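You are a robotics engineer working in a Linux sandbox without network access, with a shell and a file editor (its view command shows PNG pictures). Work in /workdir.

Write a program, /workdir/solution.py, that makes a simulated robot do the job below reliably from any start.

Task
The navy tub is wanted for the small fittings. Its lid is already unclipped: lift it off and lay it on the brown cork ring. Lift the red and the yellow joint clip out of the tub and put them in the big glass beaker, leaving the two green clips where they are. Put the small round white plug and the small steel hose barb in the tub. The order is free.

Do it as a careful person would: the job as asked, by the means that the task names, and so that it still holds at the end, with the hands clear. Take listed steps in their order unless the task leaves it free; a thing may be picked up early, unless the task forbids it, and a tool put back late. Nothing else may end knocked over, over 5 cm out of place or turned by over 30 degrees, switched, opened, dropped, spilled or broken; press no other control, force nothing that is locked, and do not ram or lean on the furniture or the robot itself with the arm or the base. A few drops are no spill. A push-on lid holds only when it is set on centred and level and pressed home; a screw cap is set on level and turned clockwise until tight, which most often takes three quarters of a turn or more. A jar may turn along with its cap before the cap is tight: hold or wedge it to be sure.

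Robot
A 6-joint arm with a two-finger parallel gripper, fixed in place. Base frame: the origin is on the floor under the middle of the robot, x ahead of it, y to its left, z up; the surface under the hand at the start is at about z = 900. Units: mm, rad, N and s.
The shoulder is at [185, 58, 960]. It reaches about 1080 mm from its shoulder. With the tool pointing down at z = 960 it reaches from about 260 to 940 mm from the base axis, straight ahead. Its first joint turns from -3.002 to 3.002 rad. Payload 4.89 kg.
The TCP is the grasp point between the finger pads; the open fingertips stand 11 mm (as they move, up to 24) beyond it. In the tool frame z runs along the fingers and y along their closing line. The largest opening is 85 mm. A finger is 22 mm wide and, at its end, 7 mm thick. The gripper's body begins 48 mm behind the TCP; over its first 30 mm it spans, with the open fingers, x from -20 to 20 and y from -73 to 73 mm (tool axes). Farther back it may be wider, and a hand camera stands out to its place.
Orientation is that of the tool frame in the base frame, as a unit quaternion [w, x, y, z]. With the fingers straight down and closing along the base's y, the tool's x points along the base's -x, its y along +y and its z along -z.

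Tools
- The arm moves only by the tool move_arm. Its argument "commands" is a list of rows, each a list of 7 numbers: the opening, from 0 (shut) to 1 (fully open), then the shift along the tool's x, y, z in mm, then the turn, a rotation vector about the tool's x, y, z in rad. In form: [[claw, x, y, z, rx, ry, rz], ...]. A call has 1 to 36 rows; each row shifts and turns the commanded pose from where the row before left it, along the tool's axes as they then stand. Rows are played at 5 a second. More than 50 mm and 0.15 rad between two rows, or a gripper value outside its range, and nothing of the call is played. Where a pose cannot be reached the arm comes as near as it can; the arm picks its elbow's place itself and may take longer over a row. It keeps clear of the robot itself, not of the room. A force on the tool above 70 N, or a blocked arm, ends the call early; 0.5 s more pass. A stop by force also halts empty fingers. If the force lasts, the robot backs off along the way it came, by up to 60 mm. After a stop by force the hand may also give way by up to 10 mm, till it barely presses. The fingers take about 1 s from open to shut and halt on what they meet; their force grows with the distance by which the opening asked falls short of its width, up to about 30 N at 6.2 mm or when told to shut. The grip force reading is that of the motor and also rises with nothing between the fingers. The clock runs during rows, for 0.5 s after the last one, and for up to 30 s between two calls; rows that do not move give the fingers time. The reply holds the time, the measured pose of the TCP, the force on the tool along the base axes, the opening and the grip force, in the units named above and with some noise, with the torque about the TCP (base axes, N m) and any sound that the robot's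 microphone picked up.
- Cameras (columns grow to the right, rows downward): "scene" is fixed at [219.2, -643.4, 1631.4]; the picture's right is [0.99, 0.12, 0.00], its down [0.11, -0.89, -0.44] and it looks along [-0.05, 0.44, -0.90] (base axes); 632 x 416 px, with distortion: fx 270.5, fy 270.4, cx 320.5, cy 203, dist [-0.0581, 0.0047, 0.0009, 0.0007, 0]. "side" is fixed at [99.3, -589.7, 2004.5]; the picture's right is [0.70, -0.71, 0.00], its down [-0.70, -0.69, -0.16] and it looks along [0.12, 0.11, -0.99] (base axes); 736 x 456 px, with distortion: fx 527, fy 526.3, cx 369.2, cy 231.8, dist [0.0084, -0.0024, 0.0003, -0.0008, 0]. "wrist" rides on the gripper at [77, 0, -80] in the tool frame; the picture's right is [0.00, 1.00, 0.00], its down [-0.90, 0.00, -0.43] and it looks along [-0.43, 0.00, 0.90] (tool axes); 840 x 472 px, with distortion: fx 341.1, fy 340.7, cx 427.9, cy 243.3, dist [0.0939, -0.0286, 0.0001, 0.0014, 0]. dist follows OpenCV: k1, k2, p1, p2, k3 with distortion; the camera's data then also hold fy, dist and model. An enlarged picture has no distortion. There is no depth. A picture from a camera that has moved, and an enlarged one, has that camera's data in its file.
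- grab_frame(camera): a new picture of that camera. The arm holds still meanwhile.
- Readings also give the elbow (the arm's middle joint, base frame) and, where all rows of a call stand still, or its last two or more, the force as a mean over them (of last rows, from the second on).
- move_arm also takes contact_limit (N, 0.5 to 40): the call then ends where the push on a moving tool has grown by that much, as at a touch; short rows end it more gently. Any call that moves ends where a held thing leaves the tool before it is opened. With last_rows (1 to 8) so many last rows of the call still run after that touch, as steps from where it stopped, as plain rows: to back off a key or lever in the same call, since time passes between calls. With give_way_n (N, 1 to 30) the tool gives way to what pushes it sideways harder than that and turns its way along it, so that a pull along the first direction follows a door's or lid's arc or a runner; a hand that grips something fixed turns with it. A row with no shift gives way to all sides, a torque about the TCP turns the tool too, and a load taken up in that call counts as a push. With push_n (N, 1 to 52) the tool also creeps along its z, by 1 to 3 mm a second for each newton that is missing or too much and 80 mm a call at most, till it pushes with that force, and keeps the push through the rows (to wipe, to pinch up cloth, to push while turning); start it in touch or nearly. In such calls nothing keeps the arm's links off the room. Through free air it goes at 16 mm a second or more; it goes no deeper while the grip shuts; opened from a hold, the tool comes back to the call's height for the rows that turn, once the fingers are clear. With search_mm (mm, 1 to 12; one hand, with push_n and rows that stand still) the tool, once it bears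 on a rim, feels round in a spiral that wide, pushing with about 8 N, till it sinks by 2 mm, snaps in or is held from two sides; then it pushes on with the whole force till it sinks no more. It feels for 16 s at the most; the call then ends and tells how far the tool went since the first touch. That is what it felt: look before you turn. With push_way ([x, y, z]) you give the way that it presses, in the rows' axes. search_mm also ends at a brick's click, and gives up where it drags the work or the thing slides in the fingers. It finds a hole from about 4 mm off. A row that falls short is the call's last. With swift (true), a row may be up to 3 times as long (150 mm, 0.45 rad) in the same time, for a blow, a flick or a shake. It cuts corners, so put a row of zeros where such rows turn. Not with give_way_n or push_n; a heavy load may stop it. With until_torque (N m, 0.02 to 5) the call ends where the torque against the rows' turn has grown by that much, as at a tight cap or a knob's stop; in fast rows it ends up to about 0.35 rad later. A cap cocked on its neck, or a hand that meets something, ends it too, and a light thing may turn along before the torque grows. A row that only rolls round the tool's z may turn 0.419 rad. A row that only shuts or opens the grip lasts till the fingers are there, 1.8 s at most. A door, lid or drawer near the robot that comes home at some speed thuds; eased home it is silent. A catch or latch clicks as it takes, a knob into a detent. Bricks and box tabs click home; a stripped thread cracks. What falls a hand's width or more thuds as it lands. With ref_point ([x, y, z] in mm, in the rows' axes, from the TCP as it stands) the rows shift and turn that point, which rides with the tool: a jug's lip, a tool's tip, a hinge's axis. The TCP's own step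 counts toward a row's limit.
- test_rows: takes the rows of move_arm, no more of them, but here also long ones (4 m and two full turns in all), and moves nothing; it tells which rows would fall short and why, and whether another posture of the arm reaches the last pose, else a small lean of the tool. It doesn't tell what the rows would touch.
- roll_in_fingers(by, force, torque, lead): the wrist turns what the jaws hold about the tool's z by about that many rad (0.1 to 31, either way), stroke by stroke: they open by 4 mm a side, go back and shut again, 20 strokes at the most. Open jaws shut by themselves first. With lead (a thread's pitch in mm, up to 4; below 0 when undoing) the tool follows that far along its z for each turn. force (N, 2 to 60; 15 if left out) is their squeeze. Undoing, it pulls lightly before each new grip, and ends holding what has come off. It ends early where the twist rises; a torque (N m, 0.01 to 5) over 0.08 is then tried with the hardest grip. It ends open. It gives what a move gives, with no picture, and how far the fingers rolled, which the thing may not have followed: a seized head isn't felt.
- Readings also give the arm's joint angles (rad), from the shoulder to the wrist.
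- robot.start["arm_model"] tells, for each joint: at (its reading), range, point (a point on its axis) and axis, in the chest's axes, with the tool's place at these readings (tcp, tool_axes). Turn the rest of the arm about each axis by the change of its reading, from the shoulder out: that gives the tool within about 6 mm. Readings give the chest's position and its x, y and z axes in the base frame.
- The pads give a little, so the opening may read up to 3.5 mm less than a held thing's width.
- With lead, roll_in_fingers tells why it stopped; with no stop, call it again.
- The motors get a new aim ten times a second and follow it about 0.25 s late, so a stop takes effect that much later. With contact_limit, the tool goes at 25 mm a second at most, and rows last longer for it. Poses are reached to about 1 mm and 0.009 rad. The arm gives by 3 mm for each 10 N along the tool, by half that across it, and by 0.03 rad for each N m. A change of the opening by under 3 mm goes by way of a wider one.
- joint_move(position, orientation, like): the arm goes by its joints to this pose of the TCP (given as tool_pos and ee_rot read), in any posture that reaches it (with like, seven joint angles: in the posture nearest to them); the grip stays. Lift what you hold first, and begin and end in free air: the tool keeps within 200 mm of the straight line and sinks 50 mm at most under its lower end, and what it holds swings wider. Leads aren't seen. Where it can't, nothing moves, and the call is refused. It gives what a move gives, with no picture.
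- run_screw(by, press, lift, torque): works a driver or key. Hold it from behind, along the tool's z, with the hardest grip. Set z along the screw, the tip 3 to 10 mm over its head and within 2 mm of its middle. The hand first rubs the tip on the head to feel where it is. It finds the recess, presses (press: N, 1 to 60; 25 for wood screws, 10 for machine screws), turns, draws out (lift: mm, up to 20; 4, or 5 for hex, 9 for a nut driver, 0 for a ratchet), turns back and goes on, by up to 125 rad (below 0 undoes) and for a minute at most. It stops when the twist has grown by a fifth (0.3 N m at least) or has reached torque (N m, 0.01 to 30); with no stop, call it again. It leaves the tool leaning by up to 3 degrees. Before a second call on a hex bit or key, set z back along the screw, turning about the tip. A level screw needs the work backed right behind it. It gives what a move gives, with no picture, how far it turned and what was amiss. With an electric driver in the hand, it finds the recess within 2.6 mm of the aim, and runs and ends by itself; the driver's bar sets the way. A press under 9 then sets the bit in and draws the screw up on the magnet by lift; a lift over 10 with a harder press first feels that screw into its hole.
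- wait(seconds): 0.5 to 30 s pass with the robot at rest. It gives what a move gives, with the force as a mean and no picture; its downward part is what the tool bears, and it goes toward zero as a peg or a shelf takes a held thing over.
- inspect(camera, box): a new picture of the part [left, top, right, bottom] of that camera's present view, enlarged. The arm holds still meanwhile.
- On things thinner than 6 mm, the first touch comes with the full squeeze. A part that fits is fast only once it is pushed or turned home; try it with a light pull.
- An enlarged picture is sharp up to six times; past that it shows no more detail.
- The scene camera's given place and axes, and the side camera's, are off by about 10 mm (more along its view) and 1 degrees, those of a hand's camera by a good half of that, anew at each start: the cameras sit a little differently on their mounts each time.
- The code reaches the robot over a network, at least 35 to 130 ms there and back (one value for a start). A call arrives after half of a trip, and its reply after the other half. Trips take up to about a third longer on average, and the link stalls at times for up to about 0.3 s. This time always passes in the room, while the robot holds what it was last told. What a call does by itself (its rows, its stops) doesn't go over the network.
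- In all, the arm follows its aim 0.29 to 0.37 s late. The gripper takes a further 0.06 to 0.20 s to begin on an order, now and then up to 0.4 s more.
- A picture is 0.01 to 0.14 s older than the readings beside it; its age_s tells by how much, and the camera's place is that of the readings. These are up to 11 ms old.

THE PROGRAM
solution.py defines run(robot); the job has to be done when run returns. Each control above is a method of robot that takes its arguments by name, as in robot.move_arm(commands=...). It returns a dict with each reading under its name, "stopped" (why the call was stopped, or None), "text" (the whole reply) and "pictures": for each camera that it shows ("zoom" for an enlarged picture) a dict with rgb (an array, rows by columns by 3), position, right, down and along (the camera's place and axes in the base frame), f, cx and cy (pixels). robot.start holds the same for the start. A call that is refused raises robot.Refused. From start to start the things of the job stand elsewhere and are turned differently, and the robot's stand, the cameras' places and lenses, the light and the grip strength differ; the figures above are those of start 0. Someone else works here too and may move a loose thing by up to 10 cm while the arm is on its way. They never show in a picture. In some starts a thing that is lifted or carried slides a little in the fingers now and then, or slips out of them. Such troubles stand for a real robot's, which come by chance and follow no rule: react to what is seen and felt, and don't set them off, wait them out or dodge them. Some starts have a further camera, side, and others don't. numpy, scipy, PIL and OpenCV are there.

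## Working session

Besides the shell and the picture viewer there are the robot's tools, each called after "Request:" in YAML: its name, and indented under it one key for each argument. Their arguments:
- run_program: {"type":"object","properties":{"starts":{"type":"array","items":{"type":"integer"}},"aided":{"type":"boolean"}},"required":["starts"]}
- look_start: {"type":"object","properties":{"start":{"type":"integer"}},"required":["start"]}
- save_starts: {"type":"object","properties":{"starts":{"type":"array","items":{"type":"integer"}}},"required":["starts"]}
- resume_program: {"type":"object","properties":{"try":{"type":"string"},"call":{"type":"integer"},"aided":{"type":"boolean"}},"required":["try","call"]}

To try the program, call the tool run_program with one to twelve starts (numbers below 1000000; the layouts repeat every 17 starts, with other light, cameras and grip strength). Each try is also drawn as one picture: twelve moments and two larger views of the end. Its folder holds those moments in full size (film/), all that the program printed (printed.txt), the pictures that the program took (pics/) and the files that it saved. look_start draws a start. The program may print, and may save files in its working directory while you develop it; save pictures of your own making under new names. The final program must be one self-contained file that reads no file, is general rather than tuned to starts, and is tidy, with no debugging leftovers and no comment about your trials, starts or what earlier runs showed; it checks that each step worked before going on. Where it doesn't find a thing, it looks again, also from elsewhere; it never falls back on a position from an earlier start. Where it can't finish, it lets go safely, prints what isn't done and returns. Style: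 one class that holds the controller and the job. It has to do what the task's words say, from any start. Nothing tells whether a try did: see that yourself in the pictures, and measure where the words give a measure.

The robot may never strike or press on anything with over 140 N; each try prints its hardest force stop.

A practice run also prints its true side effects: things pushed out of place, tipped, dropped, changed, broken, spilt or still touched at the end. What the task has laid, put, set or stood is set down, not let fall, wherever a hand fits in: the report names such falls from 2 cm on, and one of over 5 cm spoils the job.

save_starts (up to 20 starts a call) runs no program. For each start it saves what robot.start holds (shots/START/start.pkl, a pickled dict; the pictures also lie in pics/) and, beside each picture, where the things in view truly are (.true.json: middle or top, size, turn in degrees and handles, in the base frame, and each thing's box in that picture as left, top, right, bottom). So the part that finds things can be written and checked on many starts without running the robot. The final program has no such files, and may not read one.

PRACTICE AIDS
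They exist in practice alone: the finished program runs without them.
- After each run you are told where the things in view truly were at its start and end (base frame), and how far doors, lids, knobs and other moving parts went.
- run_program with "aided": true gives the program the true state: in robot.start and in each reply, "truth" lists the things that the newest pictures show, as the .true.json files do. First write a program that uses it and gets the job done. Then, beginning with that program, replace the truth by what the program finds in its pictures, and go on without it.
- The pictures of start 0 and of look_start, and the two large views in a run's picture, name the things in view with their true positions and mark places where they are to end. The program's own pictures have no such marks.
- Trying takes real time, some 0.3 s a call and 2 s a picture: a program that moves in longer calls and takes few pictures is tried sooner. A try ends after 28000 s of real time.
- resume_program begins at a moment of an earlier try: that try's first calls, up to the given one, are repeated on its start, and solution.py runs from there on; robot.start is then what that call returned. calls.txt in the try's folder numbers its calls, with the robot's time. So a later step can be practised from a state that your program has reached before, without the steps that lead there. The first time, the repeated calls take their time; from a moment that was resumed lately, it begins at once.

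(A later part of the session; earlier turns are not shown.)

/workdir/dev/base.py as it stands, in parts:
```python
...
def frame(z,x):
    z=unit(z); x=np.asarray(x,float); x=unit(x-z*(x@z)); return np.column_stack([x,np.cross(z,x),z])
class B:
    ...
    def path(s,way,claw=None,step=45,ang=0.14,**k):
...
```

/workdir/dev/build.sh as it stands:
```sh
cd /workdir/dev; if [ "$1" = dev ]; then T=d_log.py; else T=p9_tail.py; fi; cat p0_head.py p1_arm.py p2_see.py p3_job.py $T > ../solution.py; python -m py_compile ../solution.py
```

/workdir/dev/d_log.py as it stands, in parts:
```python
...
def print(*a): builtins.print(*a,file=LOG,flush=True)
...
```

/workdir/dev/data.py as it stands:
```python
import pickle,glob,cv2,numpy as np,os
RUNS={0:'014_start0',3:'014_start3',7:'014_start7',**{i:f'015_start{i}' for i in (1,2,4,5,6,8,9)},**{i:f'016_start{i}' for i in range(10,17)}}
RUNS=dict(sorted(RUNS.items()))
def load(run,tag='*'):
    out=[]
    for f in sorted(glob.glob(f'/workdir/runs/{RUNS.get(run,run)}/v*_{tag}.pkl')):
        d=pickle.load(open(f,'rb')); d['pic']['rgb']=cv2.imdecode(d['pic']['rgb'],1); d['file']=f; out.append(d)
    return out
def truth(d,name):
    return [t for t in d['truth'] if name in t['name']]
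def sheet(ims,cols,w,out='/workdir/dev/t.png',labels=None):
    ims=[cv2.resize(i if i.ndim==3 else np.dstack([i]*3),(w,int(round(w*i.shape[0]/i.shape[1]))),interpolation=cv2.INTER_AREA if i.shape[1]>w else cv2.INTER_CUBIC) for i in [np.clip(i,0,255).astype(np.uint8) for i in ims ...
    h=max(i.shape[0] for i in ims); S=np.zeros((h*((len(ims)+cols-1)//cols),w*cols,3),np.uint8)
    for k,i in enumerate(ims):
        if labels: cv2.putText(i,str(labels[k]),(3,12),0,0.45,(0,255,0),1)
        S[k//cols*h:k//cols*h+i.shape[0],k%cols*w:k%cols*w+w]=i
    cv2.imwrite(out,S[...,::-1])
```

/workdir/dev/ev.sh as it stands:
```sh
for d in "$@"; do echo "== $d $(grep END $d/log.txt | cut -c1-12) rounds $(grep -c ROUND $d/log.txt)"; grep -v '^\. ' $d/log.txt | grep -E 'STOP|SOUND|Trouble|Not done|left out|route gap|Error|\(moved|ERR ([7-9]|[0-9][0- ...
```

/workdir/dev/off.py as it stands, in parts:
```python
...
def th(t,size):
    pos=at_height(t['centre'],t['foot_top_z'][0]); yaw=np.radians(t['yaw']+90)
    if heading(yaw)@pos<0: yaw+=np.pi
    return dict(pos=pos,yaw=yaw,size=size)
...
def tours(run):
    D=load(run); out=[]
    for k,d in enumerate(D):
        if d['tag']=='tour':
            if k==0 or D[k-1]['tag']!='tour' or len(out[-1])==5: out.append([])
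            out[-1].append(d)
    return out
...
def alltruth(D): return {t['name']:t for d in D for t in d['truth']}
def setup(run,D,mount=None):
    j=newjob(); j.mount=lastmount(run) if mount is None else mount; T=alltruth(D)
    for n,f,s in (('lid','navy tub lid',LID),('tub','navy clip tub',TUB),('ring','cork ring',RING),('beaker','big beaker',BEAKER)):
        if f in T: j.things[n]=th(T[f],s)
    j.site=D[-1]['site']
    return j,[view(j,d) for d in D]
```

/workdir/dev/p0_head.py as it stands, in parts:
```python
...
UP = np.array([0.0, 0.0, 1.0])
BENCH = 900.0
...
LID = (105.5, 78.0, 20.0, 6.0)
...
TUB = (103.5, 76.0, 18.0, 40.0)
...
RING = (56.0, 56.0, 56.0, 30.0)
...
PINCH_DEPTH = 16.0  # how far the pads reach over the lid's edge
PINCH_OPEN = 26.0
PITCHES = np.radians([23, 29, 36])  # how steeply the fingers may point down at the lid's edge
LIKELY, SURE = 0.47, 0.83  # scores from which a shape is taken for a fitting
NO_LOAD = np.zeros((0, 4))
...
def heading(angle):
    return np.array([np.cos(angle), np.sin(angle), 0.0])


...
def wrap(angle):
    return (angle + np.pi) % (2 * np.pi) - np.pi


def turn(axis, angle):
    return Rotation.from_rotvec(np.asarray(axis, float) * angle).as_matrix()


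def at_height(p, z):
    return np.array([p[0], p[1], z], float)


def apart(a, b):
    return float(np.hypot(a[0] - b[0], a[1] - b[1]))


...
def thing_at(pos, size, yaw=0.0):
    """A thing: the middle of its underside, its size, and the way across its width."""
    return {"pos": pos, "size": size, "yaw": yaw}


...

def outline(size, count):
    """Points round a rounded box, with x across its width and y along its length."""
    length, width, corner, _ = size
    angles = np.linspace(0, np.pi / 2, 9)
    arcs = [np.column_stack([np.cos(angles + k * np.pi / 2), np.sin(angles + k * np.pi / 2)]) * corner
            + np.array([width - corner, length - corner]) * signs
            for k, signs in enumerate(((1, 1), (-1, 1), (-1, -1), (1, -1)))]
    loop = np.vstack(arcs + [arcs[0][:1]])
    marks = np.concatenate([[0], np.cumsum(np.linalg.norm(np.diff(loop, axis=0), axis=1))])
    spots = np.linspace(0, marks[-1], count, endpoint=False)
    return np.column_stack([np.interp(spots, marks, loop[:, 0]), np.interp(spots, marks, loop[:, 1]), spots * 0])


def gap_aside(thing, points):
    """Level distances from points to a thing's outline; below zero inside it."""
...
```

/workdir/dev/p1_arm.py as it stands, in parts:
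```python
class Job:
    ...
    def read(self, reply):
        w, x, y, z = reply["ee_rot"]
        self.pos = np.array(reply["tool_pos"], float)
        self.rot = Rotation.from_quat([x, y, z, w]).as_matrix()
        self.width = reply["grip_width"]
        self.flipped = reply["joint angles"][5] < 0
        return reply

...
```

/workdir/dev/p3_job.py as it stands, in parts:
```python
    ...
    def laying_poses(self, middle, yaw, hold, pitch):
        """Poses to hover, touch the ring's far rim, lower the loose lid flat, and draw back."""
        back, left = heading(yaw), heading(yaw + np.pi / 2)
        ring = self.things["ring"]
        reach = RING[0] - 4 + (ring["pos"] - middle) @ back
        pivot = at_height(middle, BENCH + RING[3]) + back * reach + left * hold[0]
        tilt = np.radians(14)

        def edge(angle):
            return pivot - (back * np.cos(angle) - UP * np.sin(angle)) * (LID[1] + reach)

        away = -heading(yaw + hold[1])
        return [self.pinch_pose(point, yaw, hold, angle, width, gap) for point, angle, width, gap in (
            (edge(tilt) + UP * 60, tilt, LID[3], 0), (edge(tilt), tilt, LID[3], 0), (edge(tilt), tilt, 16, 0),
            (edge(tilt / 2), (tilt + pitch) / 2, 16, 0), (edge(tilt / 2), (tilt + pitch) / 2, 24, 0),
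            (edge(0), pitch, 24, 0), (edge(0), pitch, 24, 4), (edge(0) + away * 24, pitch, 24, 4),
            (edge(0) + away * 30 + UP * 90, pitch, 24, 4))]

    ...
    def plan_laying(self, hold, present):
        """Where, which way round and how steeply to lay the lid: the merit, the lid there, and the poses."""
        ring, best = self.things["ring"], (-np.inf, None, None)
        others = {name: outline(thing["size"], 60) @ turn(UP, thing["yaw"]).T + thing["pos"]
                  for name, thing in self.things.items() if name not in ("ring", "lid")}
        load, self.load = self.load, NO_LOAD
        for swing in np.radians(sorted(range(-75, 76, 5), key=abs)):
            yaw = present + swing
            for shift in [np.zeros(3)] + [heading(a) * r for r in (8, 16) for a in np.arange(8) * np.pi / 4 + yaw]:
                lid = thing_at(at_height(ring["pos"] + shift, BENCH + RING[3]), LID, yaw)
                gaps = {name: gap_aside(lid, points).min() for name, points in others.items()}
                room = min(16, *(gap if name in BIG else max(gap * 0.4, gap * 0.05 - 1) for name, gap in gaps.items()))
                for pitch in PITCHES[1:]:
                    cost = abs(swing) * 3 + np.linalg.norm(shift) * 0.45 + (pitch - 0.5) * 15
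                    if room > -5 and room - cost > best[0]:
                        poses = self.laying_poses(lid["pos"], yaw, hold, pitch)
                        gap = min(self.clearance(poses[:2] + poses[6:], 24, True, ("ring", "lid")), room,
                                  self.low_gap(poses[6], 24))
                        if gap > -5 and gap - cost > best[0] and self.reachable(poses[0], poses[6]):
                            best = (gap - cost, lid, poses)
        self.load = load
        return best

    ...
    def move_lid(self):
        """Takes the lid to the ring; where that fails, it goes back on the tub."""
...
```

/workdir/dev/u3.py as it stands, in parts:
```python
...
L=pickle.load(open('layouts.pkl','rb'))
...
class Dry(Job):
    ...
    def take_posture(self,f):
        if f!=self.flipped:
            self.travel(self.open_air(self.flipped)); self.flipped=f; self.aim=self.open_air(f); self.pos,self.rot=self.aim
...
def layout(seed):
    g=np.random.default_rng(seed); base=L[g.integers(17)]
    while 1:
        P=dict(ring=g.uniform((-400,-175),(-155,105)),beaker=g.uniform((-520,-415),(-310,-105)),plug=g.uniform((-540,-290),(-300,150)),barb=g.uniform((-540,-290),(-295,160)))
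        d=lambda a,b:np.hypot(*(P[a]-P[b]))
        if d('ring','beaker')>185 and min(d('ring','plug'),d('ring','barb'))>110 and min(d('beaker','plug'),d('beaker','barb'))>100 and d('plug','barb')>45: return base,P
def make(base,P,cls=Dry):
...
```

```bash
cd /workdir; bash dev/ev.sh runs/027_*; sed -n 1,75p runs/027_start1004/log.txt | cut -c1-190 | grep -v "tour travel"
```

```text
== runs/027_start1004 END t 256.7  rounds 3
Trouble: the yellow clip is not in the fingers.
ROUND 0 t 0.0 []
. 1.7 take_stock find_site move [ 165. -444. 1149.] e [-0.3  0.4 -1. ] 0 ask 85 w 85.2 F [0.7, 0.6, -0.8]
  see lid find_site [ 550. -590.  940.] 0 ERR 13.5 [-10.9  -8. ]
  see lid take_stock [ 562. -583.  940.] 0.96 ERR 1.2 [1.1 0.5]
  ring take_stock (0.84, 'ERR 0.6 [-0.1  0.5]')
  see ring take_stock [ 463. -418.  900.] 0.84 ERR 0.6 [-0.1  0.5]
  see beaker take_stock [ 133. -524.  900.] 0.92 ERR 1.0 [ 0.9 -0.4]
  spots [([-350, -84], ['barb']), ([-398, 104], ['plug']), ([-196, -348], []), ([-234, 172], [])]
. 23.0 take_posture travel move [ 279. -358. 1200.] e [-0.7  0.4 -0.1] 2 ask 26 w 25.7 F [0.3, 1.2, -0.2]
. 27.0 work move_lid lift_lid [ 352. -475. 1175.] e [  72.3 -117.2  -24.9] 1860 ask 26 w 25.7 F [-0.3, 0.9, 0.0]
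  lay plan [-45.0, 0.0, 1.0] 5.9 (array([ 0.,  0., 30.]), -50)
  lift plan [-45.0, 0.0, 1.0] 29
. 29.8 lift_lid travel move [ 456. -539. 1041.] e [0.2 0.2 0.4] 4 ask 26 w 25.7 F [-1.3, 0.5, 0.4]
  ring lift_lid None
  see lid lift_lid [ 562. -581.  940.] 0.96 ERR 2.0 [-0.  2.]
. 31.8 move_lid lift_lid move [ 455. -538.  992.] e [-0.8 -0.   1.6] 3 ask 26 w 25.7 F [-0.5, 0.0, -0.6]
. 34.9 move_lid lift_lid feel [ 473. -554.  950.] e [ 0.1 -0.1 -0.5] 5 ask 26 w 25.7 F [-0.8, 0.0, -0.2]
. 37.0 move_lid lift_lid move [ 473. -555.  950.] e [ 0.1 -0.5 -0.2] 5 ask 15 w 14.4 F [-0.4, 0.6, 0.5]
. 39.7 move_lid lift_lid move [ 471. -552. 1027.] e [ 1.  -0.4  0.2] 4 ask 0 w 5.6 F [0.7, 0.3, 0.6]
  lay plan [-45.0, 0.0, 1.0] 5.3 (array([-8.,  2., 30.]), -60)
. 43.9 lay_lid travel move [ 433. -325. 1026.] e [-0.8 -0.2 -0.7] 4 ask 0 w 5.6 F [-0.4, 0.1, -0.6]
  ring lay_lid (0.98, 'ERR 1.6 [0.4 1.5]')
. 46.0 move_lid lay_lid move [ 434. -325.  985.] e [ 0.6 -0.3  0.8] 4 ask 0 w 5.6 F [0.2, 0.2, 0.1]
. 47.8 move_lid lay_lid feel [ 434. -325.  967.] e [-0.   0.3  0.5] 2 ask 0 w 5.6 F [-0.3, -0.1, -0.1]
. 50.0 move_lid lay_lid move [ 433. -324.  957.] e [-0.6  0.3  0.6] 4 ask 16 w 15.8 F [0.2, 0.0, 0.0]
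. 52.1 move_lid lay_lid move [ 434. -325.  941.] e [0.3 0.2 0.3] 4 ask 24 w 24.0 F [-0.6, -0.1, -0.1]
. 54.0 move_lid lay_lid move [ 440. -302.  941.] e [0.6 0.2 0.3] 4 ask 24 w 24.0 F [0.7, 0.4, -0.3]
. 56.2 move_lid lay_lid move [ 441. -297. 1032.] e [-0.3 -0.3  1.1] 2 ask 24 w 24.0 F [0.3, 0.0, -0.1]
ROUND 1 t 56.2 []
. 58.9 take_posture travel move [ 352. -477. 1176.] e [ 0.1 -1.   1.2] 4 ask 24 w 24.0 F [-0.2, 0.2, 0.6]
. 62.9 work take_stock tour [ 280. -358. 1200.] e [-72.7 117.8  24.5] 1861 ask 24 w 24.0 F [-1.0, -0.3, -0.6]
  see lid check_lid [ 451. -414.  930.] 1.0 ERR 3.5 [-3.5  0.2]
  see beaker take_stock [ 133. -524.  900.] 0.95 ERR 1.4 [ 1.3 -0.6]
  spots [([-350, -86], ['barb']), ([-400, 102], ['plug']), ([-218, 164], []), ([-274, 244], [])]
. 84.6 look_in_tub travel move [ 567. -605. 1000.] e [0.1 1.  0.1] 3 ask 85 w 85.2 F [0.0, 0.4, 0.3]
  see tub look_in_tub [ 577. -596.  900.] 0.98 ERR 0.7 [-0.7 -0.3]
  fittings look_in_tub {}
  grasp plan red clip ERR 3.0 [ 1.1 -2.8] swing 0 lean 8 55.0 7.5
. 87.7 pick travel move [ 569. -615.  997.] e [-0.2  1.  -0. ] 3 ask 55 w 55.2 F [0.1, -0.5, 0.6]
. 89.5 pick pick move [ 571. -617.  981.] e [0.1 0.8 0.1] 3 ask 55 w 55.2 F [0.4, -0.1, -0.6]
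. 92.4 pick pick feel [ 575. -622.  933.] e [0.1 0.5 1.5] 3 ask 55 w 55.2 F [-0.4, 0.1, 0.9]
. 93.8 pick pick grip [ 575. -622.  933.] e [0.1 0.5 1.6] 3 ask 0 w 32.7 F [-0.7, -0.6, 0.5]
. 96.1 pick pick move [ 570. -615.  998.] e [0.3 0.8 0.9] 3 ask 0 w 32.7 F [0.2, -0.2, 0.0]
  picked red clip t 96.1 w 32.7
. 100.8 put_in_beaker travel move [ 133. -524. 1086.] e [-0.4 -0.2  0.7] 5 ask 0 w 32.7 F [0.0, 0.1, 0.2]
  see beaker put_in_beaker [ 134. -524.  900.] 0.99 ERR 1.1 [1.1 0.1]
. 102.6 carry put_in_beaker move [ 134. -523. 1070.] e [-0.2  0.4  1.8] 5 ask 0 w 32.7 F [0.4, -0.4, 0.2]
. 106.0 carry put_in_beaker feel [ 133. -524. 1007.] e [-0.9 -0.1  1.1] 5 ask 0 w 32.7 F [-0.9, -0.3, 0.0]
  see beaker put_in_beaker [ 134. -523.  900.] 0.81 ERR 1.0 [0.9 0.3]
. 107.4 put_in_beaker release grip [ 133. -524. 1007.] e [-0.9  0.   1.1] 5 ask 39 w 38.7 F [-0.3, -0.1, -0.3]
. 108.5 attempt carry put_in_beaker [ 133. -524. 1007.] e [-0.9  0.   1.1] 5 ask 39 w 38.7 F [0.8, -0.6, -0.4]
. 111.3 carry put_in_beaker move [ 134. -523. 1085.] e [0.1 0.5 0.4] 5 ask 39 w 38.7 F [-0.8, 0.2, 0.4]
. 113.0 look_down travel move [ 143. -599. 1092.] e [-0.8  0.3  1.9] 5 ask 85 w 85.0 F [1.0, 0.7, -0.2]
. 116.8 look_in_tub travel move [ 568. -608. 1001.] e [ 1.  -0.8  1. ] 6 ask 85 w 85.0 F [-1.0, 0.4, 0.0]
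  see tub look_in_tub [ 577. -596.  900.] 1.0 ERR 0.7 [-0.2 -0.7]
  fittings look_in_tub {}
  grasp plan yellow clip ERR 2.3 [-1.3 -1.9] swing 0 lean 0 55.0 12.2
. 119.4 pick travel move [ 579. -568.  998.] e [ 1.5 -0.4  2.2] 5 ask 55 w 55.2 F [0.0, -0.3, -1.0]
. 121.2 pick pick move [ 578. -568.  979.] e [-0.1  0.2 -0.7] 5 ask 55 w 55.2 F [-0.7, 0.1, 0.1]
. 124.0 pick pick feel [ 577. -568.  928.] e [-0.3  0.1 -2. ] 5 ask 55 w 55.2 F [0.3, -0.6, 0.2]
. 125.7 pick pick grip [ 577. -568.  928.] e [-0.3  0.1 -2. ] 4 ask 0 w 0.0 F [-0.2, -0.5, 0.0]
. 128.0 pick pick move [ 578. -568.  995.] e [-0.2  0.2 -0.9] 4 ask 0 w 0.0 F [0.3, -0.7, 0.1]
Trouble: the yellow clip is not in the fingers.
. 128.9 let_go holding grip [ 578. -568.  995.] e [-0.2  0.1 -1. ] 4 ask 0 w 0.0 F [0.4, 0.1, 0.3]
. 130.7 look_in_tub travel move [ 567. -607.  999.] e [-0.7  0.3 -1.1] 3 ask 85 w 84.9 F [-0.1, -0.1, 0.1]
```

```bash
cd /workdir/runs/026_start1004; ls pics | grep wrist.png | tr '\n' ' '; python - <<'EOF'
import cv2,numpy as np,glob,json
ims=[]
for f in sorted(glob.glob('pics/*_wrist.png')):
    j=json.load(open(f.replace('.png','.json'))); p=np.array(j['position'])
    if np.hypot(p[0]-520,p[1]+545)<70 and p[2]<1110 and int(f[5:8])>50:
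        i=cv2.imread(f); i=(255*(i/255)**0.6).astype(np.uint8)
        cv2.putText(i,f[5:8],(5,25),0,0.8,(0,255,0),2); ims.append(cv2.resize(i,(520,292)))
while len(ims)%3: ims.append(ims[0]*0)
cv2.imwrite('/workdir/dev/t.png',np.vstack([np.hstack(ims[k:k+3]) for k in range(0,len(ims),3)]))
EOF
cat pics/057_wrist.json
```

```text
000_wrist.png 003_wrist.png 006_wrist.png 009_wrist.png 011_wrist.png 014_wrist.png 016_wrist.png 022_wrist.png 030_wrist.png 033_wrist.png 044_wrist.png 047_wrist.png 049_wrist.png 052_wrist.png 054_wrist.png 057_wrist.png 059_wrist.png 069_wrist.png 072_wrist.png 080_wrist.png 083_wrist.png 089_wrist.png 093_wrist.png 095_wrist.png 105_wrist.png 113_wrist.png 116_wrist.png 125_wrist.png 133_wrist.png 136_wrist.png 138_wrist.png 140_wrist.png 142_wrist.png 145_wrist.png 147_wrist.png 149_wrist.png 153_wrist.png 155_wrist.png 158_wrist.png 165_wrist.png 168_wrist.png 174_wrist.png {"position": [505.8, -542.7, 1069.0], "right": [0.7062, 0.7079, -0.0113], "down": [0.5952, -0.585, 0.5509], "along": [0.3834, -0.3958, -0.8346], "f": 341.1, "cx": 427.9, "cy": 243.3, "fy": 340.7, "dist": [0.0939, -0.0286, 0.0001, 0.0014, 0], "model": "radial", "age_s": 0.102}
```

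View /workdir/dev/t.png

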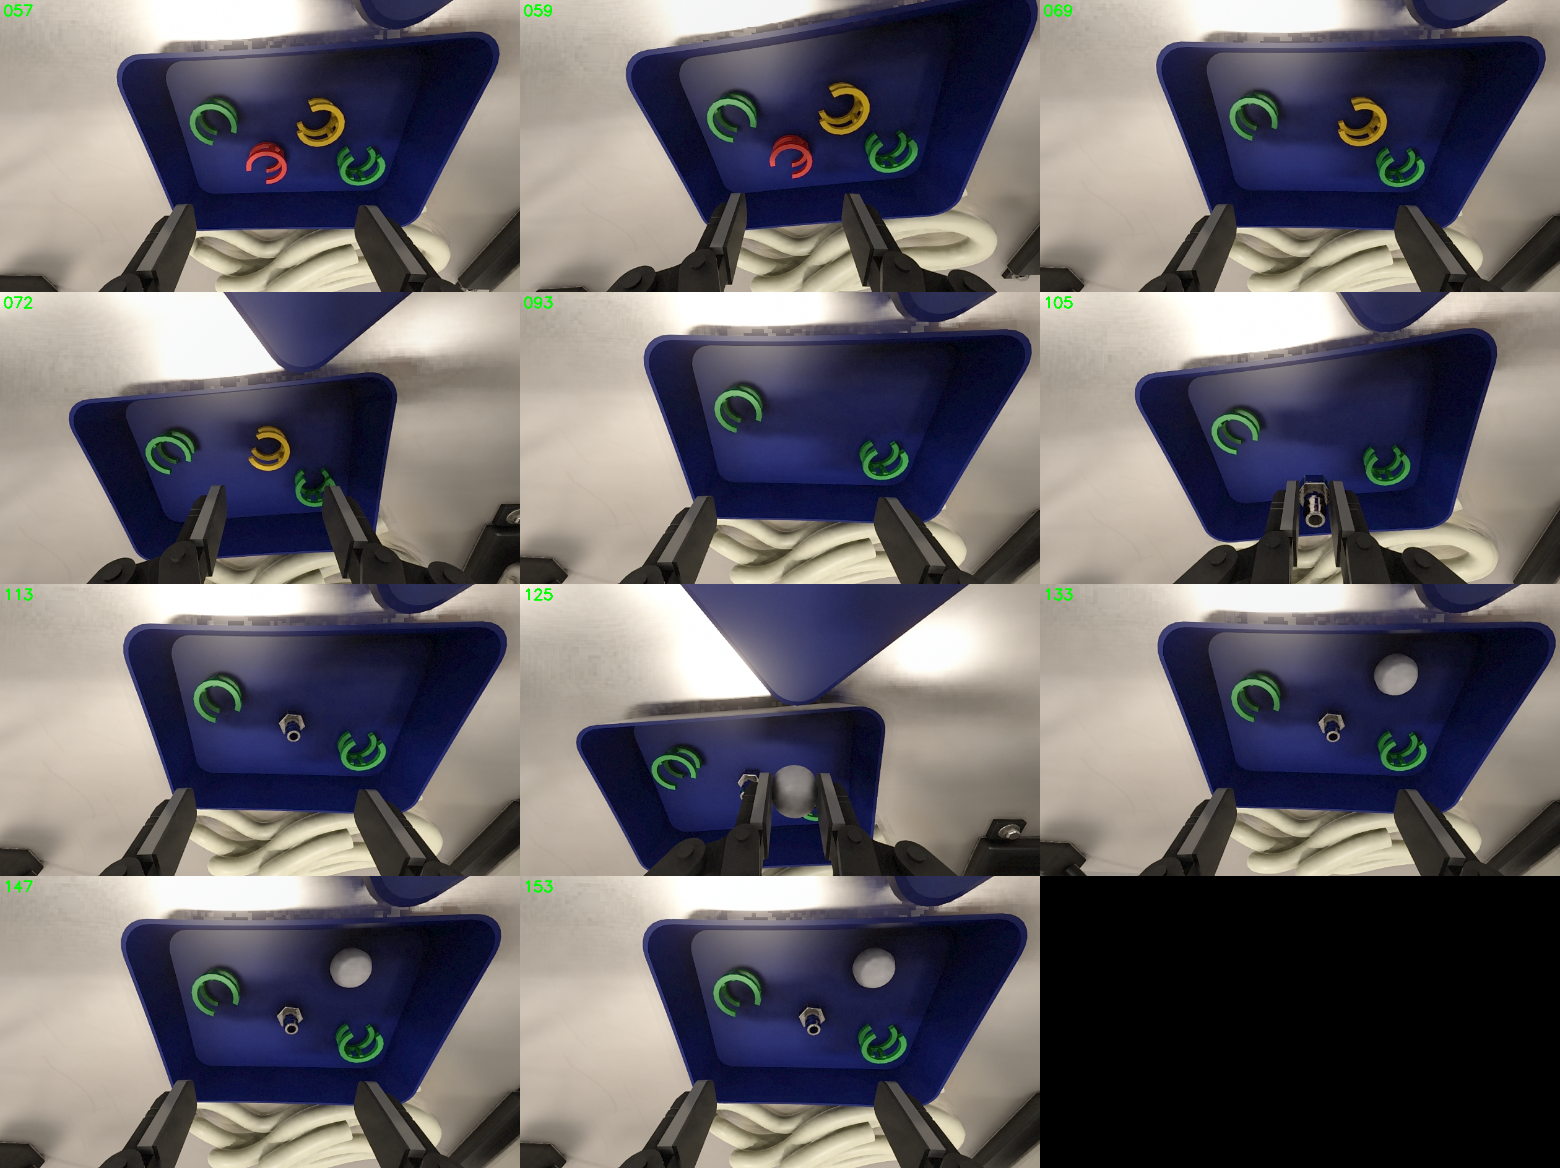

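```bash
cd /workdir; for d in runs/025_start57 runs/021_start40 runs/020_start23; do echo == $d; grep -vE "^\. .*(tour|take_posture)" $d/log.txt | sed -n '/lift plan/,/ROUND 1/p' | cut -c1-150 | tail -22; done; cat > dev/u16.py <<'EOF'
from off import *
# laid lid: planned against true place, and the gap to the tub and beaker with square corners
import re
def sq(t): return dict(t,size=(t['size'][0],t['size'][1],0.01,t['size'][3]))
for r in sorted(glob.glob('/workdir/runs/02[01457]_*')):
    r=os.path.basename(r); TT=tours(r); A=alltruth(TT[-1]); A0=alltruth(TT[0])
    if A['navy tub lid']['centre'][2]>940: continue
    D=load(r); first=[d for d in D if d['tag']=='tour' and 'lid' in d['things'] and d['things']['lid']['pos'][2]<935][0]
    plan=first['things']['lid']; A=alltruth([d for d in D[:[id(x) for x in D].index(id(first))+7]])
    l=th(A['navy tub lid'],LID); tub=th(A['navy clip tub'],TUB); ring=A['cork ring']['centre']
    pts=outline(sq(tub)['size'],400)@turn(UP,tub['yaw']).T+tub['pos']; R=turn(UP,plan['yaw'])
    print(r,'off plan',((l['pos']-plan['pos'])@R)[:2].round(),round(np.degrees(wrap(2*(l['yaw']-plan['yaw']))/2)),'off ring',round(apart(ring,l['pos'])),'tub gap plan %.0f true %.0f'%(gap_aside(sq(plan),pts).min(),gap_aside(sq(l),pts).min()),'z',A['navy tub lid']['centre'][2],'swing',round(np.degrees(plan['yaw']-tub['yaw'])))
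EOF
python dev/u16.py
```

```text
== runs/025_start57
  lift plan [72.0, -0.21, 1.0] 23
. 30.2 lift_lid travel move [ 578. -489. 1041.] e [-0.2  0.2  0.4] 7 ask 26 w 26.2 F [0.1, -0.2, 0.2]
  ring lift_lid (0.68, 'ERR 0.8 [0.7 0.1]')
  see lid lift_lid [ 598. -618.  940.] 1.0 ERR 0.8 [0.3 0.8]
. 32.3 move_lid lift_lid move [ 578. -488.  991.] e [-0.4 -0.   0.2] 2 ask 26 w 26.2 F [0.0, -0.2, 0.1]
. 35.4 move_lid lift_lid feel [ 591. -507.  949.] e [-0.3 -0.1 -0.5] 2 ask 26 w 26.2 F [-1.0, 0.0, 0.3]
. 37.4 move_lid lift_lid move [ 592. -507.  950.] e [ 0.1 -0.4  0.1] 2 ask 15 w 15.3 F [0.6, 1.3, 1.2]
. 40.1 move_lid lift_lid move [ 589. -505. 1008.] e [ 0.2 -0.  -0.4] 6 ask 0 w 5.5 F [-0.3, -0.3, 0.2]
  lay plan [72.0, -0.21, 1.0] -3.4 (array([ 0.,  0., 30.]), 0)
. 42.9 lay_lid travel move [ 500. -404. 1026.] e [ 0.6 -0.3 -0.7] 4 ask 0 w 5.5 F [0.1, 0.1, 0.2]
  ring lay_lid (0.87, 'ERR 1.2 [ 1.2 -0.1]')
. 45.0 move_lid lay_lid move [ 500. -404.  984.] e [ 0.5 -0.1 -0.3] 5 ask 0 w 5.5 F [0.2, 1.0, 0.2]
. 46.8 move_lid lay_lid feel [ 499. -404.  966.] e [ 0.3  0.  -0.3] 2 ask 0 w 5.5 F [0.0, -0.3, 0.2]
. 49.1 move_lid lay_lid move [ 499. -404.  956.] e [ 0.6 -0.1 -0.7] 3 ask 16 w 16.0 F [-0.4, 0.0, 0.3]
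. 51.2 move_lid lay_lid move [ 500. -405.  940.] e [ 0.9 -0.5 -1.1] 5 ask 24 w 24.0 F [-0.2, -0.1, -0.3]
. 53.4 move_lid lay_lid move [ 487. -385.  940.] e [ 0.9 -0.7 -0.7] 5 ask 24 w 24.0 F [0.1, 0.0, -0.7]
. 55.5 move_lid lay_lid move [ 483. -380. 1031.] e [-0.1 -0.7 -0.3] 5 ask 24 w 24.0 F [0.7, -0.3, 0.1]
ROUND 1 t 55.5 []
== runs/021_start40
  lift plan [72.0, -0.21, 1.0] 23
. 32.8 lift_lid travel move [ 578. -488. 1040.] e [ 0.9 -0.5  0.2] 5 ask 26 w 25.5 F [-0.1, -0.4, -0.9]
  ring lift_lid (0.7, 'ERR 2.3 [-0.  -2.3]')
  see lid lift_lid [ 597. -616.  940.] 1.0 ERR 1.9 [-1.4  1.3]
. 34.9 move_lid lift_lid move [ 578. -486.  990.] e [ 0.4  0.4 -0.2] 5 ask 26 w 25.5 F [0.4, 0.7, 0.0]
. 38.1 move_lid lift_lid feel [ 591. -506.  949.] e [ 0.2 -0.3 -0.3] 3 ask 26 w 25.5 F [-0.5, -0.6, 0.0]
. 40.1 move_lid lift_lid move [ 591. -506.  949.] e [ 0.3 -0.5 -0.9] 3 ask 15 w 14.8 F [0.4, -0.7, 0.4]
. 42.9 move_lid lift_lid move [ 588. -503. 1008.] e [ 0.1  0.6 -0.4] 4 ask 0 w 5.6 F [0.4, 0.1, -1.0]
  lay plan [72.0, -0.21, 1.0] 3.1 (array([ 0.,  0., 30.]), 0)
. 45.8 lay_lid travel move [ 500. -405. 1025.] e [ 1.4 -0.4 -1.4] 2 ask 0 w 5.6 F [-0.5, -0.7, -0.3]
  ring lay_lid (0.42, 'ERR 5.1 [-2.6  4.4]')
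. 48.0 move_lid lay_lid move [ 499. -404.  984.] e [ 0.2 -0.2 -0.9] 2 ask 0 w 5.6 F [0.7, 0.4, -0.5]
. 49.8 move_lid lay_lid feel [ 500. -404.  966.] e [ 1.  -0.2 -0.5] 6 ask 0 w 5.6 F [0.2, 0.3, 0.6]
. 52.2 move_lid lay_lid move [ 499. -404.  956.] e [ 0.1 -0.3  0.1] 3 ask 16 w 16.2 F [-0.8, -0.2, -1.1]
. 54.4 move_lid lay_lid move [ 500. -404.  940.] e [ 0.4  0.2 -0.8] 3 ask 24 w 23.8 F [-0.6, -0.4, 0.0]
. 56.4 move_lid lay_lid move [ 487. -385.  940.] e [ 1.2 -0.2 -0.4] 3 ask 24 w 23.8 F [0.6, 0.4, 0.0]
. 58.6 move_lid lay_lid move [ 483. -380. 1030.] e [ 0.2 -0.1 -1.1] 3 ask 24 w 23.8 F [-0.5, 0.4, -0.4]
ROUND 1 t 58.6 []
== runs/020_start23
. 288.7 look_down travel move [ 474. -334. 1051.] e [-1.6 -1.   1. ] 3 ask 85 w 85.0 F [0.1, -0.1, -1.1]
  fittings identify {'barb': (0.98, 'ERR 0.6 [')}
  grasp plan barb ERR 0.6 [-0.3 -0.5] swing 0 lean 0 50.0 103.9
. 291.1 pick travel move [ 416. -284.  992.] e [-0.2  0.3  0. ] 7 ask 50 w 50.2 F [0.5, -1.0, 0.0]
. 292.7 pick pick move [ 416. -284.  976.] e [-0.   0.3  0.1] 7 ask 50 w 50.2 F [0.1, -0.4, 0.3]
. 295.4 pick pick feel [ 417. -284.  926.] e [ 0.2  0.6 -0.2] 7 ask 50 w 50.2 F [0.2, 0.0, 0.5]
. 296.9 pick pick grip [ 416. -284.  926.] e [ 0.1  0.6 -0.1] 7 ask 0 w 18.2 F [0.4, 0.1, 0.2]
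. 299.1 pick pick move [ 416. -284.  993.] e [-0.1  0.4  0.3] 7 ask 0 w 18.2 F [0.3, -0.4, -1.1]
  picked barb t 299.1 w 18.2
. 303.7 put_in_tub travel move [ 602. -629.  994.] e [ 1.1  0.4 -1.4] 11 ask 0 w 17.9 F [0.0, -0.3, -1.1]
  see tub put_in_tub [ 610. -629.  900.] 0.94 ERR 3.0 [-3.  -0.7]
. 305.5 put_in_tub set_down move [ 607. -634.  974.] e [ 0.9  0.8 -1.8] 11 ask 0 w 17.9 F [0.2, 0.2, -0.1]
  STOP t 309.5 ['put_in_tub', 'set_down'] stopped in row 17: the force on the tool changed by as much as was asked; the commanded pose now lies on the
. 309.5 put_in_tub set_down feel [ 617. -646.  934.] e [-0.3  1.9  4.9] 11 ask 0 w 17.9 F [0.4, 0.2, 0.2]
. 310.5 set_down release grip [ 617. -646.  934.] e [0. 0. 0.] 0 ask 30 w 29.8 F [-0.2, 0.0, -0.5]
. 313.0 put_in_tub set_down move [ 601. -629.  994.] e [-0.2  0.5 -0.9] 5 ask 30 w 29.8 F [-0.3, 0.5, 0.8]
. 314.7 look_in_tub travel move [ 600. -639.  999.] e [-0.3  1.1 -0.7] 4 ask 85 w 85.1 F [-0.1, -0.4, -0.3]
  see tub look_in_tub [ 612. -630.  900.] 0.98 ERR 1.6 [-1.5 -0.6]
  fittings look_in_tub {'plug': (0.86, 'ERR 0.7 ['), 'barb': (0.88, 'ERR 14.2 ')}
. 320.0 withdraw travel move [ 283. -352. 1197.] e [-0.6  3.2 -3. ] 6 ask 85 w 85.1 F [0.1, 0.0, 1.0]
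The job is done.
END t 320.0 ['barb', 'lid', 'plug', 'red clip', 'yellow clip']
020_start23 off plan [ 0. -2.] -1 off ring 10 tub gap plan 7 true 6 z 933.0 swing -1
020_start27 off plan [ 3. -1.] 0 off ring 2 tub gap plan 57 true 54 z 933.0 swing -3
020_start28 off plan [ 3. -2.] -1 off ring 3 tub gap plan 38 true 34 z 933.0 swing -3
020_start29 off plan [3. 1.] 0 off ring 2 tub gap plan 101 true 98 z 933.0 swing -38
020_start30 off plan [ 3. -2.] 0 off ring 3 tub gap plan 62 true 58 z 933.0 swing 17
020_start32 off plan [ 2. -4.] -1 off ring 3 tub gap plan 11 true 6 z 933.0 swing -3
020_start33 off plan [8. 0.] 0 off ring 7 tub gap plan 34 true 28 z 933.0 swing -43
021_start34 off plan [ 4. -3.] 0 off ring 8 tub gap plan 35 true 31 z 933.0 swing -3
021_start35 off plan [ 4. -5.] 0 off ring 6 tub gap plan 48 true 44 z 933.0 swing -3
021_start36 off plan [ 4. -0.] 0 off ring 3 tub gap plan 93 true 89 z 933.0 swing -13
021_start37 off plan [ 5. -5.] 0 off ring 5 tub gap plan 18 true 15 z 933.0 swing -18
021_start38 off plan [ 3. -4.] 1 off ring 3 tub gap plan 71 true 69 z 933.0 swing -3
021_start39 off plan [ 3. -1.] 0 off ring 3 tub gap plan 130 true 127 z 933.0 swing -13
021_start40 off plan [ 2. -2.] 0 off ring 3 tub gap plan 2 true -1 z 933.0 swing -3
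021_start41 off plan [ 2. -2.] -1 off ring 3 tub gap plan 156 true 158 z 933.0 swing -68
021_start46 off plan [ 4. -1.] 0 off ring 4 tub gap plan 98 true 95 z 933.0 swing -43
021_start47 off plan [ 6. -0.] 1 off ring 5 tub gap plan 62 true 55 z 933.0 swing 17
021_start48 off plan [ 6. -3.] -1 off ring 6 tub gap plan 9 true 13 z 933.0 swing -53
021_start49 off plan [ 3. -0.] 0 off ring 2 tub gap plan 1 true -2 z 933.0 swing -8
024_start37 off plan [ 3. -2.] 1 off ring 2 tub gap plan 17 true 16 z 933.0 swing -18
024_start42 off plan [ 3. -3.] 0 off ring 4 tub gap plan 34 true 33 z 933.0 swing -23
024_start43 off plan [ 2. -2.] -1 off ring 2 tub gap plan 232 true 227 z 933.0 swing -13
024_start44 off plan [5. 1.] 1 off ring 5 tub gap plan 56 true 53 z 933.0 swing -3
024_start45 off plan [ 2. -1.] -1 off ring 1 tub gap plan 38 true 34 z 933.0 swing -3
024_start50 off plan [ 5. -0.] 1 off ring 6 tub gap plan 33 true 30 z 933.0 swing -43
024_start51 off plan [ 1. -2.] 0 off ring 1 tub gap plan 23 true 21 z 933.0 swing -3
024_start52 off plan [3. 0.] 0 off ring 4 tub gap plan 48 true 44 z 933.0 swing -3
024_start53 off plan [ 5. -1.] 0 off ring 4 tub gap plan 92 true 88 z 933.0 swing -13
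024_start54 off plan [7. 1.] 0 off ring 6 tub gap plan 18 true 10 z 933.0 swing -18
024_start55 off plan [ 1. -4.] -1 off ring 4 tub gap plan 42 true 41 z 933.0 swing 22
024_start56 off plan [ 9. -3.] -1 off ring 9 tub gap plan 130 true 119 z 933.0 swing -13
025_start28 off plan [ 2. -2.] -1 off ring 3 tub gap plan 38 true 34 z 933.0 swing -3
025_start45 off plan [ 4. -1.] 0 off ring 3 tub gap plan 38 true 34 z 933.0 swing -3
025_start55 off plan [2. 0.] 0 off ring 2 tub gap plan 70 true 68 z 933.0 swing -3
025_start57 off plan [8. 3.] 4 off ring 9 tub gap plan 1 true -1 z 933.0 swing -4
025_start58 off plan [ 4. -3.] -1 off ring 12 tub gap plan 158 true 159 z 933.0 swing -68
025_start59 off plan [ 3. -1.] 0 off ring 4 tub gap plan 34 true 32 z 933.0 swing -23
025_start60 off plan [ 2. -1.] -1 off ring 3 tub gap plan 230 true 226 z 933.0 swing -13
025_start61 off plan [ 4. -1.] 0 off ring 3 tub gap plan 56 true 53 z 933.0 swing -3
025_start62 off plan [ 3. -3.] 0 off ring 4 tub gap plan 37 true 34 z 933.0 swing -3
025_start63 off plan [12. -3.] -1 off ring 12 tub gap plan 97 true 90 z 933.0 swing -43
025_start64 off plan [ 2. -4.] 0 off ring 4 tub gap plan 78 true 75 z 933.0 swing 7
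025_start65 off plan [ 1. -2.] 0 off ring 2 tub gap plan 8 true 10 z 933.0 swing -53
027_start1004 off plan [ 2. -2.] -1 off ring 10 tub gap plan 6 true 8 z 933.0 swing -63
```

```bash
cd /workdir/dev; cat u3.py | head -50; python - <<'EOF'
p=open('p0_head.py').read()
p=p.replace('''PINCH_OPEN = 26.0
''','''PINCH_OPEN = 26.0
LID_CREEP = 3.5  # how far the loosened lid creeps ahead as it is lowered
''')
p=p.replace('''def outline(size, count):''','''def squared(thing):
    """The thing with sharp corners, unless it is round."""
    length, width, corner, height = thing["size"]
    return dict(thing, size=(length, width, corner if corner == length else 0.1, height))


def outline(size, count):''')
open('p0_head.py','w').write(p)
p=open('p3_job.py').read()
p=p.replace('''        ring = self.things["ring"]
        reach = RING[0] - 4 + (ring["pos"] - middle) @ back
''','''        middle = middle - back * LID_CREEP
        reach = RING[0] - 4 + (self.things["ring"]["pos"] - middle) @ back
''')
old=p[p.index('        others = {name: outline(thing["size"], 60)'):p.index('                    if room > -5 and room - cost > best[0]:')]
new='''        others = {name: outline(squared(thing)["size"], 240) @ turn(UP, thing["yaw"]).T + thing["pos"]
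                  for name, thing in self.things.items() if name not in ("ring", "lid")}
        load, self.load = self.load, NO_LOAD
        for swing in np.radians(sorted(range(-75, 76, 5), key=abs)):
            yaw = present + swing
            for shift in [np.zeros(3)] + [heading(yaw + k * np.pi / 4) * r for r in (6, 12, 20) for k in range(8)]:
                lid = thing_at(at_height(ring["pos"] + shift, BENCH + RING[3]), LID, yaw)
                gaps = {name: gap_aside(squared(lid), points).min() for name, points in others.items()}
                margin = min(gaps.pop("tub"), gaps.pop("beaker"), 12)
                room = min([16] + [max(gap * 0.4, gap * 0.05 - 1) for gap in gaps.values()])
                for pitch in PITCHES[1:]:
                    cost = abs(swing) * 3 + np.linalg.norm(shift) * 0.45 + (pitch - 0.5) * 15 + (12 - margin) * 1.5
'''
p=p.replace(old,new).replace("                    if room > -5 and room - cost > best[0]:","                    if margin > -2 and room > -5 and room - cost > best[0]:")
open('p3_job.py','w').write(p)
EOF
sed -n '/def plan_laying/,/return best/p' p3_job.py; awk 'length>120' p3_job.py
```

```text
"""Kinematic dry run of the lid on random layouts."""
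from off import *
import sys
L=pickle.load(open('layouts.pkl','rb'))
CL=pickle.load(open('clutter.pkl','rb')) if os.path.exists('clutter.pkl') else None
if CL is None:
    run='020_start31'; T=tours(run)[0]; d=load(run,'lift_lid')[0]; j=newjob(); j.things=dict(d['things']); j.site=d['site']; j.mount=lastmount(run)
    j.map_bench([view(j,x) for x in T]); P=(np.column_stack([j.clutter,np.full(len(j.clutter),900.)])-j.site['pos'])@turn(UP,j.site['yaw'])
    keep=np.ones(len(P),bool)
    for c in ((-324,126),(-356,-298)): keep&=np.hypot(*(P[:,:2]-c).T)>35
    CL=P[keep]; pickle.dump(CL,open('clutter.pkl','wb'))
class Dry(Job):
    worst=1000; where=None
    def play(self,poses,**k):
        for p in poses:
            if self.solve(p,self.flipped) is None: self.bad=getattr(self,'bad',0)+1
        self.aim=poses[-1]; self.pos,self.rot=self.aim; self.width=max(self.opening,6 if self.opening==0 else 0); return None
    def look(self,at=None): return None
    def refine(self,v,t): return dict(t,share=1.0)
    def settle(self,v,t): return dict(t,share=1.0)
    def find_ring(self,*a): return self.things['ring']
    def route(self,goal):
        r=super().route(goal); self.gaps.append(round(r[1])); return r
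    def take_posture(self,f):
        if f!=self.flipped:
            self.travel(self.open_air(self.flipped)); self.flipped=f; self.aim=self.open_air(f); self.pos,self.rot=self.aim
    def plan_laying(self,h,p):
        r=super().plan_laying(h,p); self.lay=(np.round(h,2).tolist(),round(r[0],1) if r[1] else None,r[1] and round(np.degrees(r[1]['yaw']-p))); return r
def layout(seed):
    g=np.random.default_rng(seed); base=L[g.integers(17)]
    while 1:
        P=dict(ring=g.uniform((-400,-175),(-155,105)),beaker=g.uniform((-520,-415),(-310,-105)),plug=g.uniform((-540,-290),(-300,150)),barb=g.uniform((-540,-290),(-295,160)))
        d=lambda a,b:np.hypot(*(P[a]-P[b]))
        if d('ring','beaker')>185 and min(d('ring','plug'),d('ring','barb'))>110 and min(d('beaker','plug'),d('beaker','barb'))>100 and d('plug','barb')>45: return base,P
def make(base,P,cls=Dry):
    r=Rb(); r.start=pickle.load(open(f'/workdir/shots/{base["i"]}/start.pkl','rb')); j=cls(r); j.gaps=[]; j.lay=None
    yaw=base['yaw']; j.need('lid',thing_at(at_height(base['tub']-heading(yaw)*21,940),LID,yaw)); j.place_gear()
    for n,s in (('ring',RING),('beaker',BEAKER)): j.things[n]=thing_at(j.on_bench((*P[n],0)),s)
    for k,n in enumerate(('plug','barb')): j.things[f'spot {k}']=thing_at(j.on_bench((*P[n],0)),FITTING)
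    j.things['spot 2']=thing_at(j.on_bench((-206,144,0)),FITTING)
    j.clutter=j.on_bench(CL)[:,:2]
    j.aim=j.upright(j.on_bench(STATIONS[-1][:3])); j.pos,j.rot=j.aim; j.flipped=False
    return j
if __name__=='__main__':
  for seed in range(int(sys.argv[1]),int(sys.argv[2])):
    if seed<17: base=L[seed]; P={k:np.array(base[k]) for k in('ring','beaker','plug','barb')}
    else: base,P=layout(seed)
    j=make(base,P); t=time.time(); msg='ok'
    try: j.move_lid(); j.take_posture(False)
    except Trouble as e: msg='FAIL '+str(e)
    def plan_laying(self, hold, present):
        """Where, which way round and how steeply to lay the lid: the merit, the lid there, and the poses."""
        ring, best = self.things["ring"], (-np.inf, None, None)
        others = {name: outline(squared(thing)["size"], 240) @ turn(UP, thing["yaw"]).T + thing["pos"]
                  for name, thing in self.things.items() if name not in ("ring", "lid")}
        load, self.load = self.load, NO_LOAD
        for swing in np.radians(sorted(range(-75, 76, 5), key=abs)):
            yaw = present + swing
            for shift in [np.zeros(3)] + [heading(yaw + k * np.pi / 4) * r for r in (6, 12, 20) for k in range(8)]:
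                lid = thing_at(at_height(ring["pos"] + shift, BENCH + RING[3]), LID, yaw)
                gaps = {name: gap_aside(squared(lid), points).min() for name, points in others.items()}
                margin = min(gaps.pop("tub"), gaps.pop("beaker"), 12)
                room = min([16] + [max(gap * 0.4, gap * 0.05 - 1) for gap in gaps.values()])
                for pitch in PITCHES[1:]:
                    cost = abs(swing) * 3 + np.linalg.norm(shift) * 0.45 + (pitch - 0.5) * 15 + (12 - margin) * 1.5
                    if margin > -2 and room > -5 and room - cost > best[0]:
                        poses = self.laying_poses(lid["pos"], yaw, hold, pitch)
                        gap = min(self.clearance(poses[:2] + poses[6:], 24, True, ("ring", "lid")), room,
                                  self.low_gap(poses[6], 24))
                        if gap > -5 and gap - cost > best[0] and self.reachable(poses[0], poses[6]):
                            best = (gap - cost, lid, poses)
        self.load = load
        return best
```

```bash
cd /workdir/dev; tail -4 u3.py; cat > u17.py <<'EOF'
from u3 import *
for seed in range(int(sys.argv[1]),int(sys.argv[2]),2):
    if seed<17: base=L[seed]; P={k:np.array(base[k]) for k in('ring','beaker','plug','barb')}
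    else: base,P=layout(seed)
    j=make(base,P); t=time.time(); msg='ok'
    try: j.move_lid(); j.take_posture(False)
    except Trouble as e: msg='FAIL '+str(e)
    l=j.things['lid']; g=[round(gap_aside(squared(l),outline(squared(j.things[n])['size'],400)@turn(UP,j.things[n]['yaw']).T+j.things[n]['pos']).min()) for n in ('tub','beaker')]
    print(seed,msg,P['ring'].round(),j.lay,'off',round(apart(l['pos'],j.things['ring']['pos'])),'gaps',g,'route',min(j.gaps),'bad',getattr(j,'bad',0),'%.1fs'%(time.time()-t),flush=True)
EOF
(python u17.py 0 160 > a.txt 2>&1 &); python u17.py 1 160 > b.txt 2>&1; sleep 20; cat a.txt b.txt | sort -n > u3a.txt; head -17 u3a.txt; wc -l u3a.txt; grep -v " ok " u3a.txt; awk '{for(i=1;i<=NF;i++) if($i=="off") print $(i+1)}' u3a.txt | sort -n | uniq -c; grep -E "gaps \[-?[0-9],|, -?[0-9]\] route" u3a.txt
```

```text
    j=make(base,P); t=time.time(); msg='ok'
    try: j.move_lid(); j.take_posture(False)
    except Trouble as e: msg='FAIL '+str(e)
    print(seed,base['i'],msg,{k:np.round(v).astype(int).tolist() for k,v in P.items() if k in('ring','beaker')},j.lay,j.gaps,getattr(j,'bad',''),f'{time.time()-t:.0f}s',flush=True)
0 ok [-180.   40.] ([-45.0, 0.0, 1.0], -1.9, 0) off 0 gaps [26, 341] route 32 bad 0 0.8s
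1 ok [-205.   55.] ([-15.0, 0.21, 1.0], -2.6, 0) off 0 gaps [51, 172] route 44 bad 0 0.9s
2 ok [-268.  -22.] ([0.0, -0.42, 1.0], 15.1, -15) off 0 gaps [89, 72] route 29 bad 0 1.3s
3 ok [-199. -145.] ([0.0, -0.21, 1.0], 15.1, -15) off 0 gaps [20, 77] route 29 bad 0 1.5s
4 ok [-230.  -29.] ([15.0, -0.42, 1.0], 15.6, -5) off 0 gaps [67, 116] route 34 bad 0 0.6s
5 ok [-305.  -60.] ([0.0, -0.21, 1.0], 15.9, 0) off 0 gaps [151, 120] route 32 bad 0 0.3s
6 ok [-159.   14.] ([72.0, -0.42, 1.0], -3.2, 0) off 6 gaps [9, 41] route 36 bad 0 1.5s
7 ok [-358.  -56.] ([0.0, -0.0, 1.0], 8.1, -70) off 0 gaps [156, 181] route 44 bad 0 1.0s
8 ok [-224. -162.] ([0.0, -0.0, 1.0], 14.1, -25) off 0 gaps [33, 73] route 38 bad 0 0.7s
9 ok [-395.   91.] ([0.0, -0.0, 1.0], 15.1, -15) off 0 gaps [227, 311] route 36 bad 0 0.4s
10 ok [-215.  -59.] ([0.0, -0.42, 1.0], 15.6, 5) off 0 gaps [57, 196] route 36 bad 0 0.5s
11 ok [-197. -141.] ([0.0, -0.0, 1.0], 15.9, 0) off 0 gaps [43, 63] route 45 bad 0 0.5s
12 ok [-302.  -52.] ([30.0, -0.21, 1.0], 14.1, -35) off 0 gaps [102, 19] route 19 bad 0 1.3s
13 ok [-243.  -22.] ([15.0, -0.42, 1.0], 11.1, -35) off 0 gaps [43, 157] route 35 bad 0 0.6s
14 ok [-176. -161.] ([0.0, -0.0, 1.0], 10.8, -45) off 6 gaps [12, 141] route 30 bad 0 2.0s
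15 ok [-170.   -7.] ([72.0, -0.21, 1.0], 12.5, 0) off 0 gaps [16, 262] route 45 bad 0 0.6s
16 ok [-238.  -17.] ([30.0, -0.42, 1.0], 7.6, -40) off 0 gaps [34, 224] route 41 bad 0 1.4s
160 u3a.txt
    143 0
      8 6
      7 12
      2 20
6 ok [-159.   14.] ([72.0, -0.42, 1.0], -3.2, 0) off 6 gaps [9, 41] route 36 bad 0 1.5s
```

```bash
cd /workdir/dev; cat > endsheet2.py <<'EOF'
"""End sheet from a run's own pictures: the last close view of the beaker, of the tub, and the last film frame."""
import sys,glob,json,cv2,numpy as np,os
rows=[]
for r in sys.argv[1:]:
    def info(f): return json.load(open(f.replace('.png','.json')))
    zooms=[f for f in sorted(glob.glob(r+'/pics/*_zoom.png')) if abs(info(f)['position'][2]-1090)<6 or info(f)['position'][2]>1120]
    def red(f):
        h=cv2.cvtColor(cv2.imread(f),cv2.COLOR_BGR2HSV); return (((h[...,0]<6)|(h[...,0]>170)|((h[...,0]>16)&(h[...,0]<31)))&(h[...,1]>160)&(h[...,2]>50)).mean()
    zooms=[f for f in sorted(glob.glob(r+'/pics/*_zoom.png')) if red(f)>0.01]
    def tub(f):
        h=cv2.cvtColor(cv2.imread(f),cv2.COLOR_BGR2HSV); return ((h[...,0]>42)&(h[...,0]<80)&(h[...,1]>110)&(h[...,2]>40)).mean()>0.003 and ((h[...,0]>105)&(h[...,0]<133)&(h[...,1]>110)).mean()>0.15
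    t=[f for f in sorted(glob.glob(r+'/pics/*_wrist.png')) if tub(f)][-1]
    film=sorted(glob.glob(r+'/film/*.png'))[-1]
    ims=[cv2.resize((255*(cv2.imread(f)/255)**0.8).astype(np.uint8),(260,160),interpolation=cv2.INTER_AREA) for f in (zooms[-1],t,film)]
    im=np.hstack(ims); cv2.putText(im,os.path.basename(r),(3,14),0,0.5,(0,255,0),1); rows.append(im)
if len(rows)%2: rows.append(rows[0]*0)
cv2.imwrite('/workdir/dev/t.png',np.vstack([np.hstack(rows[k:k+2]) for k in range(0,len(rows),2)]))
EOF
cd ..; python dev/endsheet2.py runs/026_*; bash dev/build.sh dev
```

```text
(no output)
```

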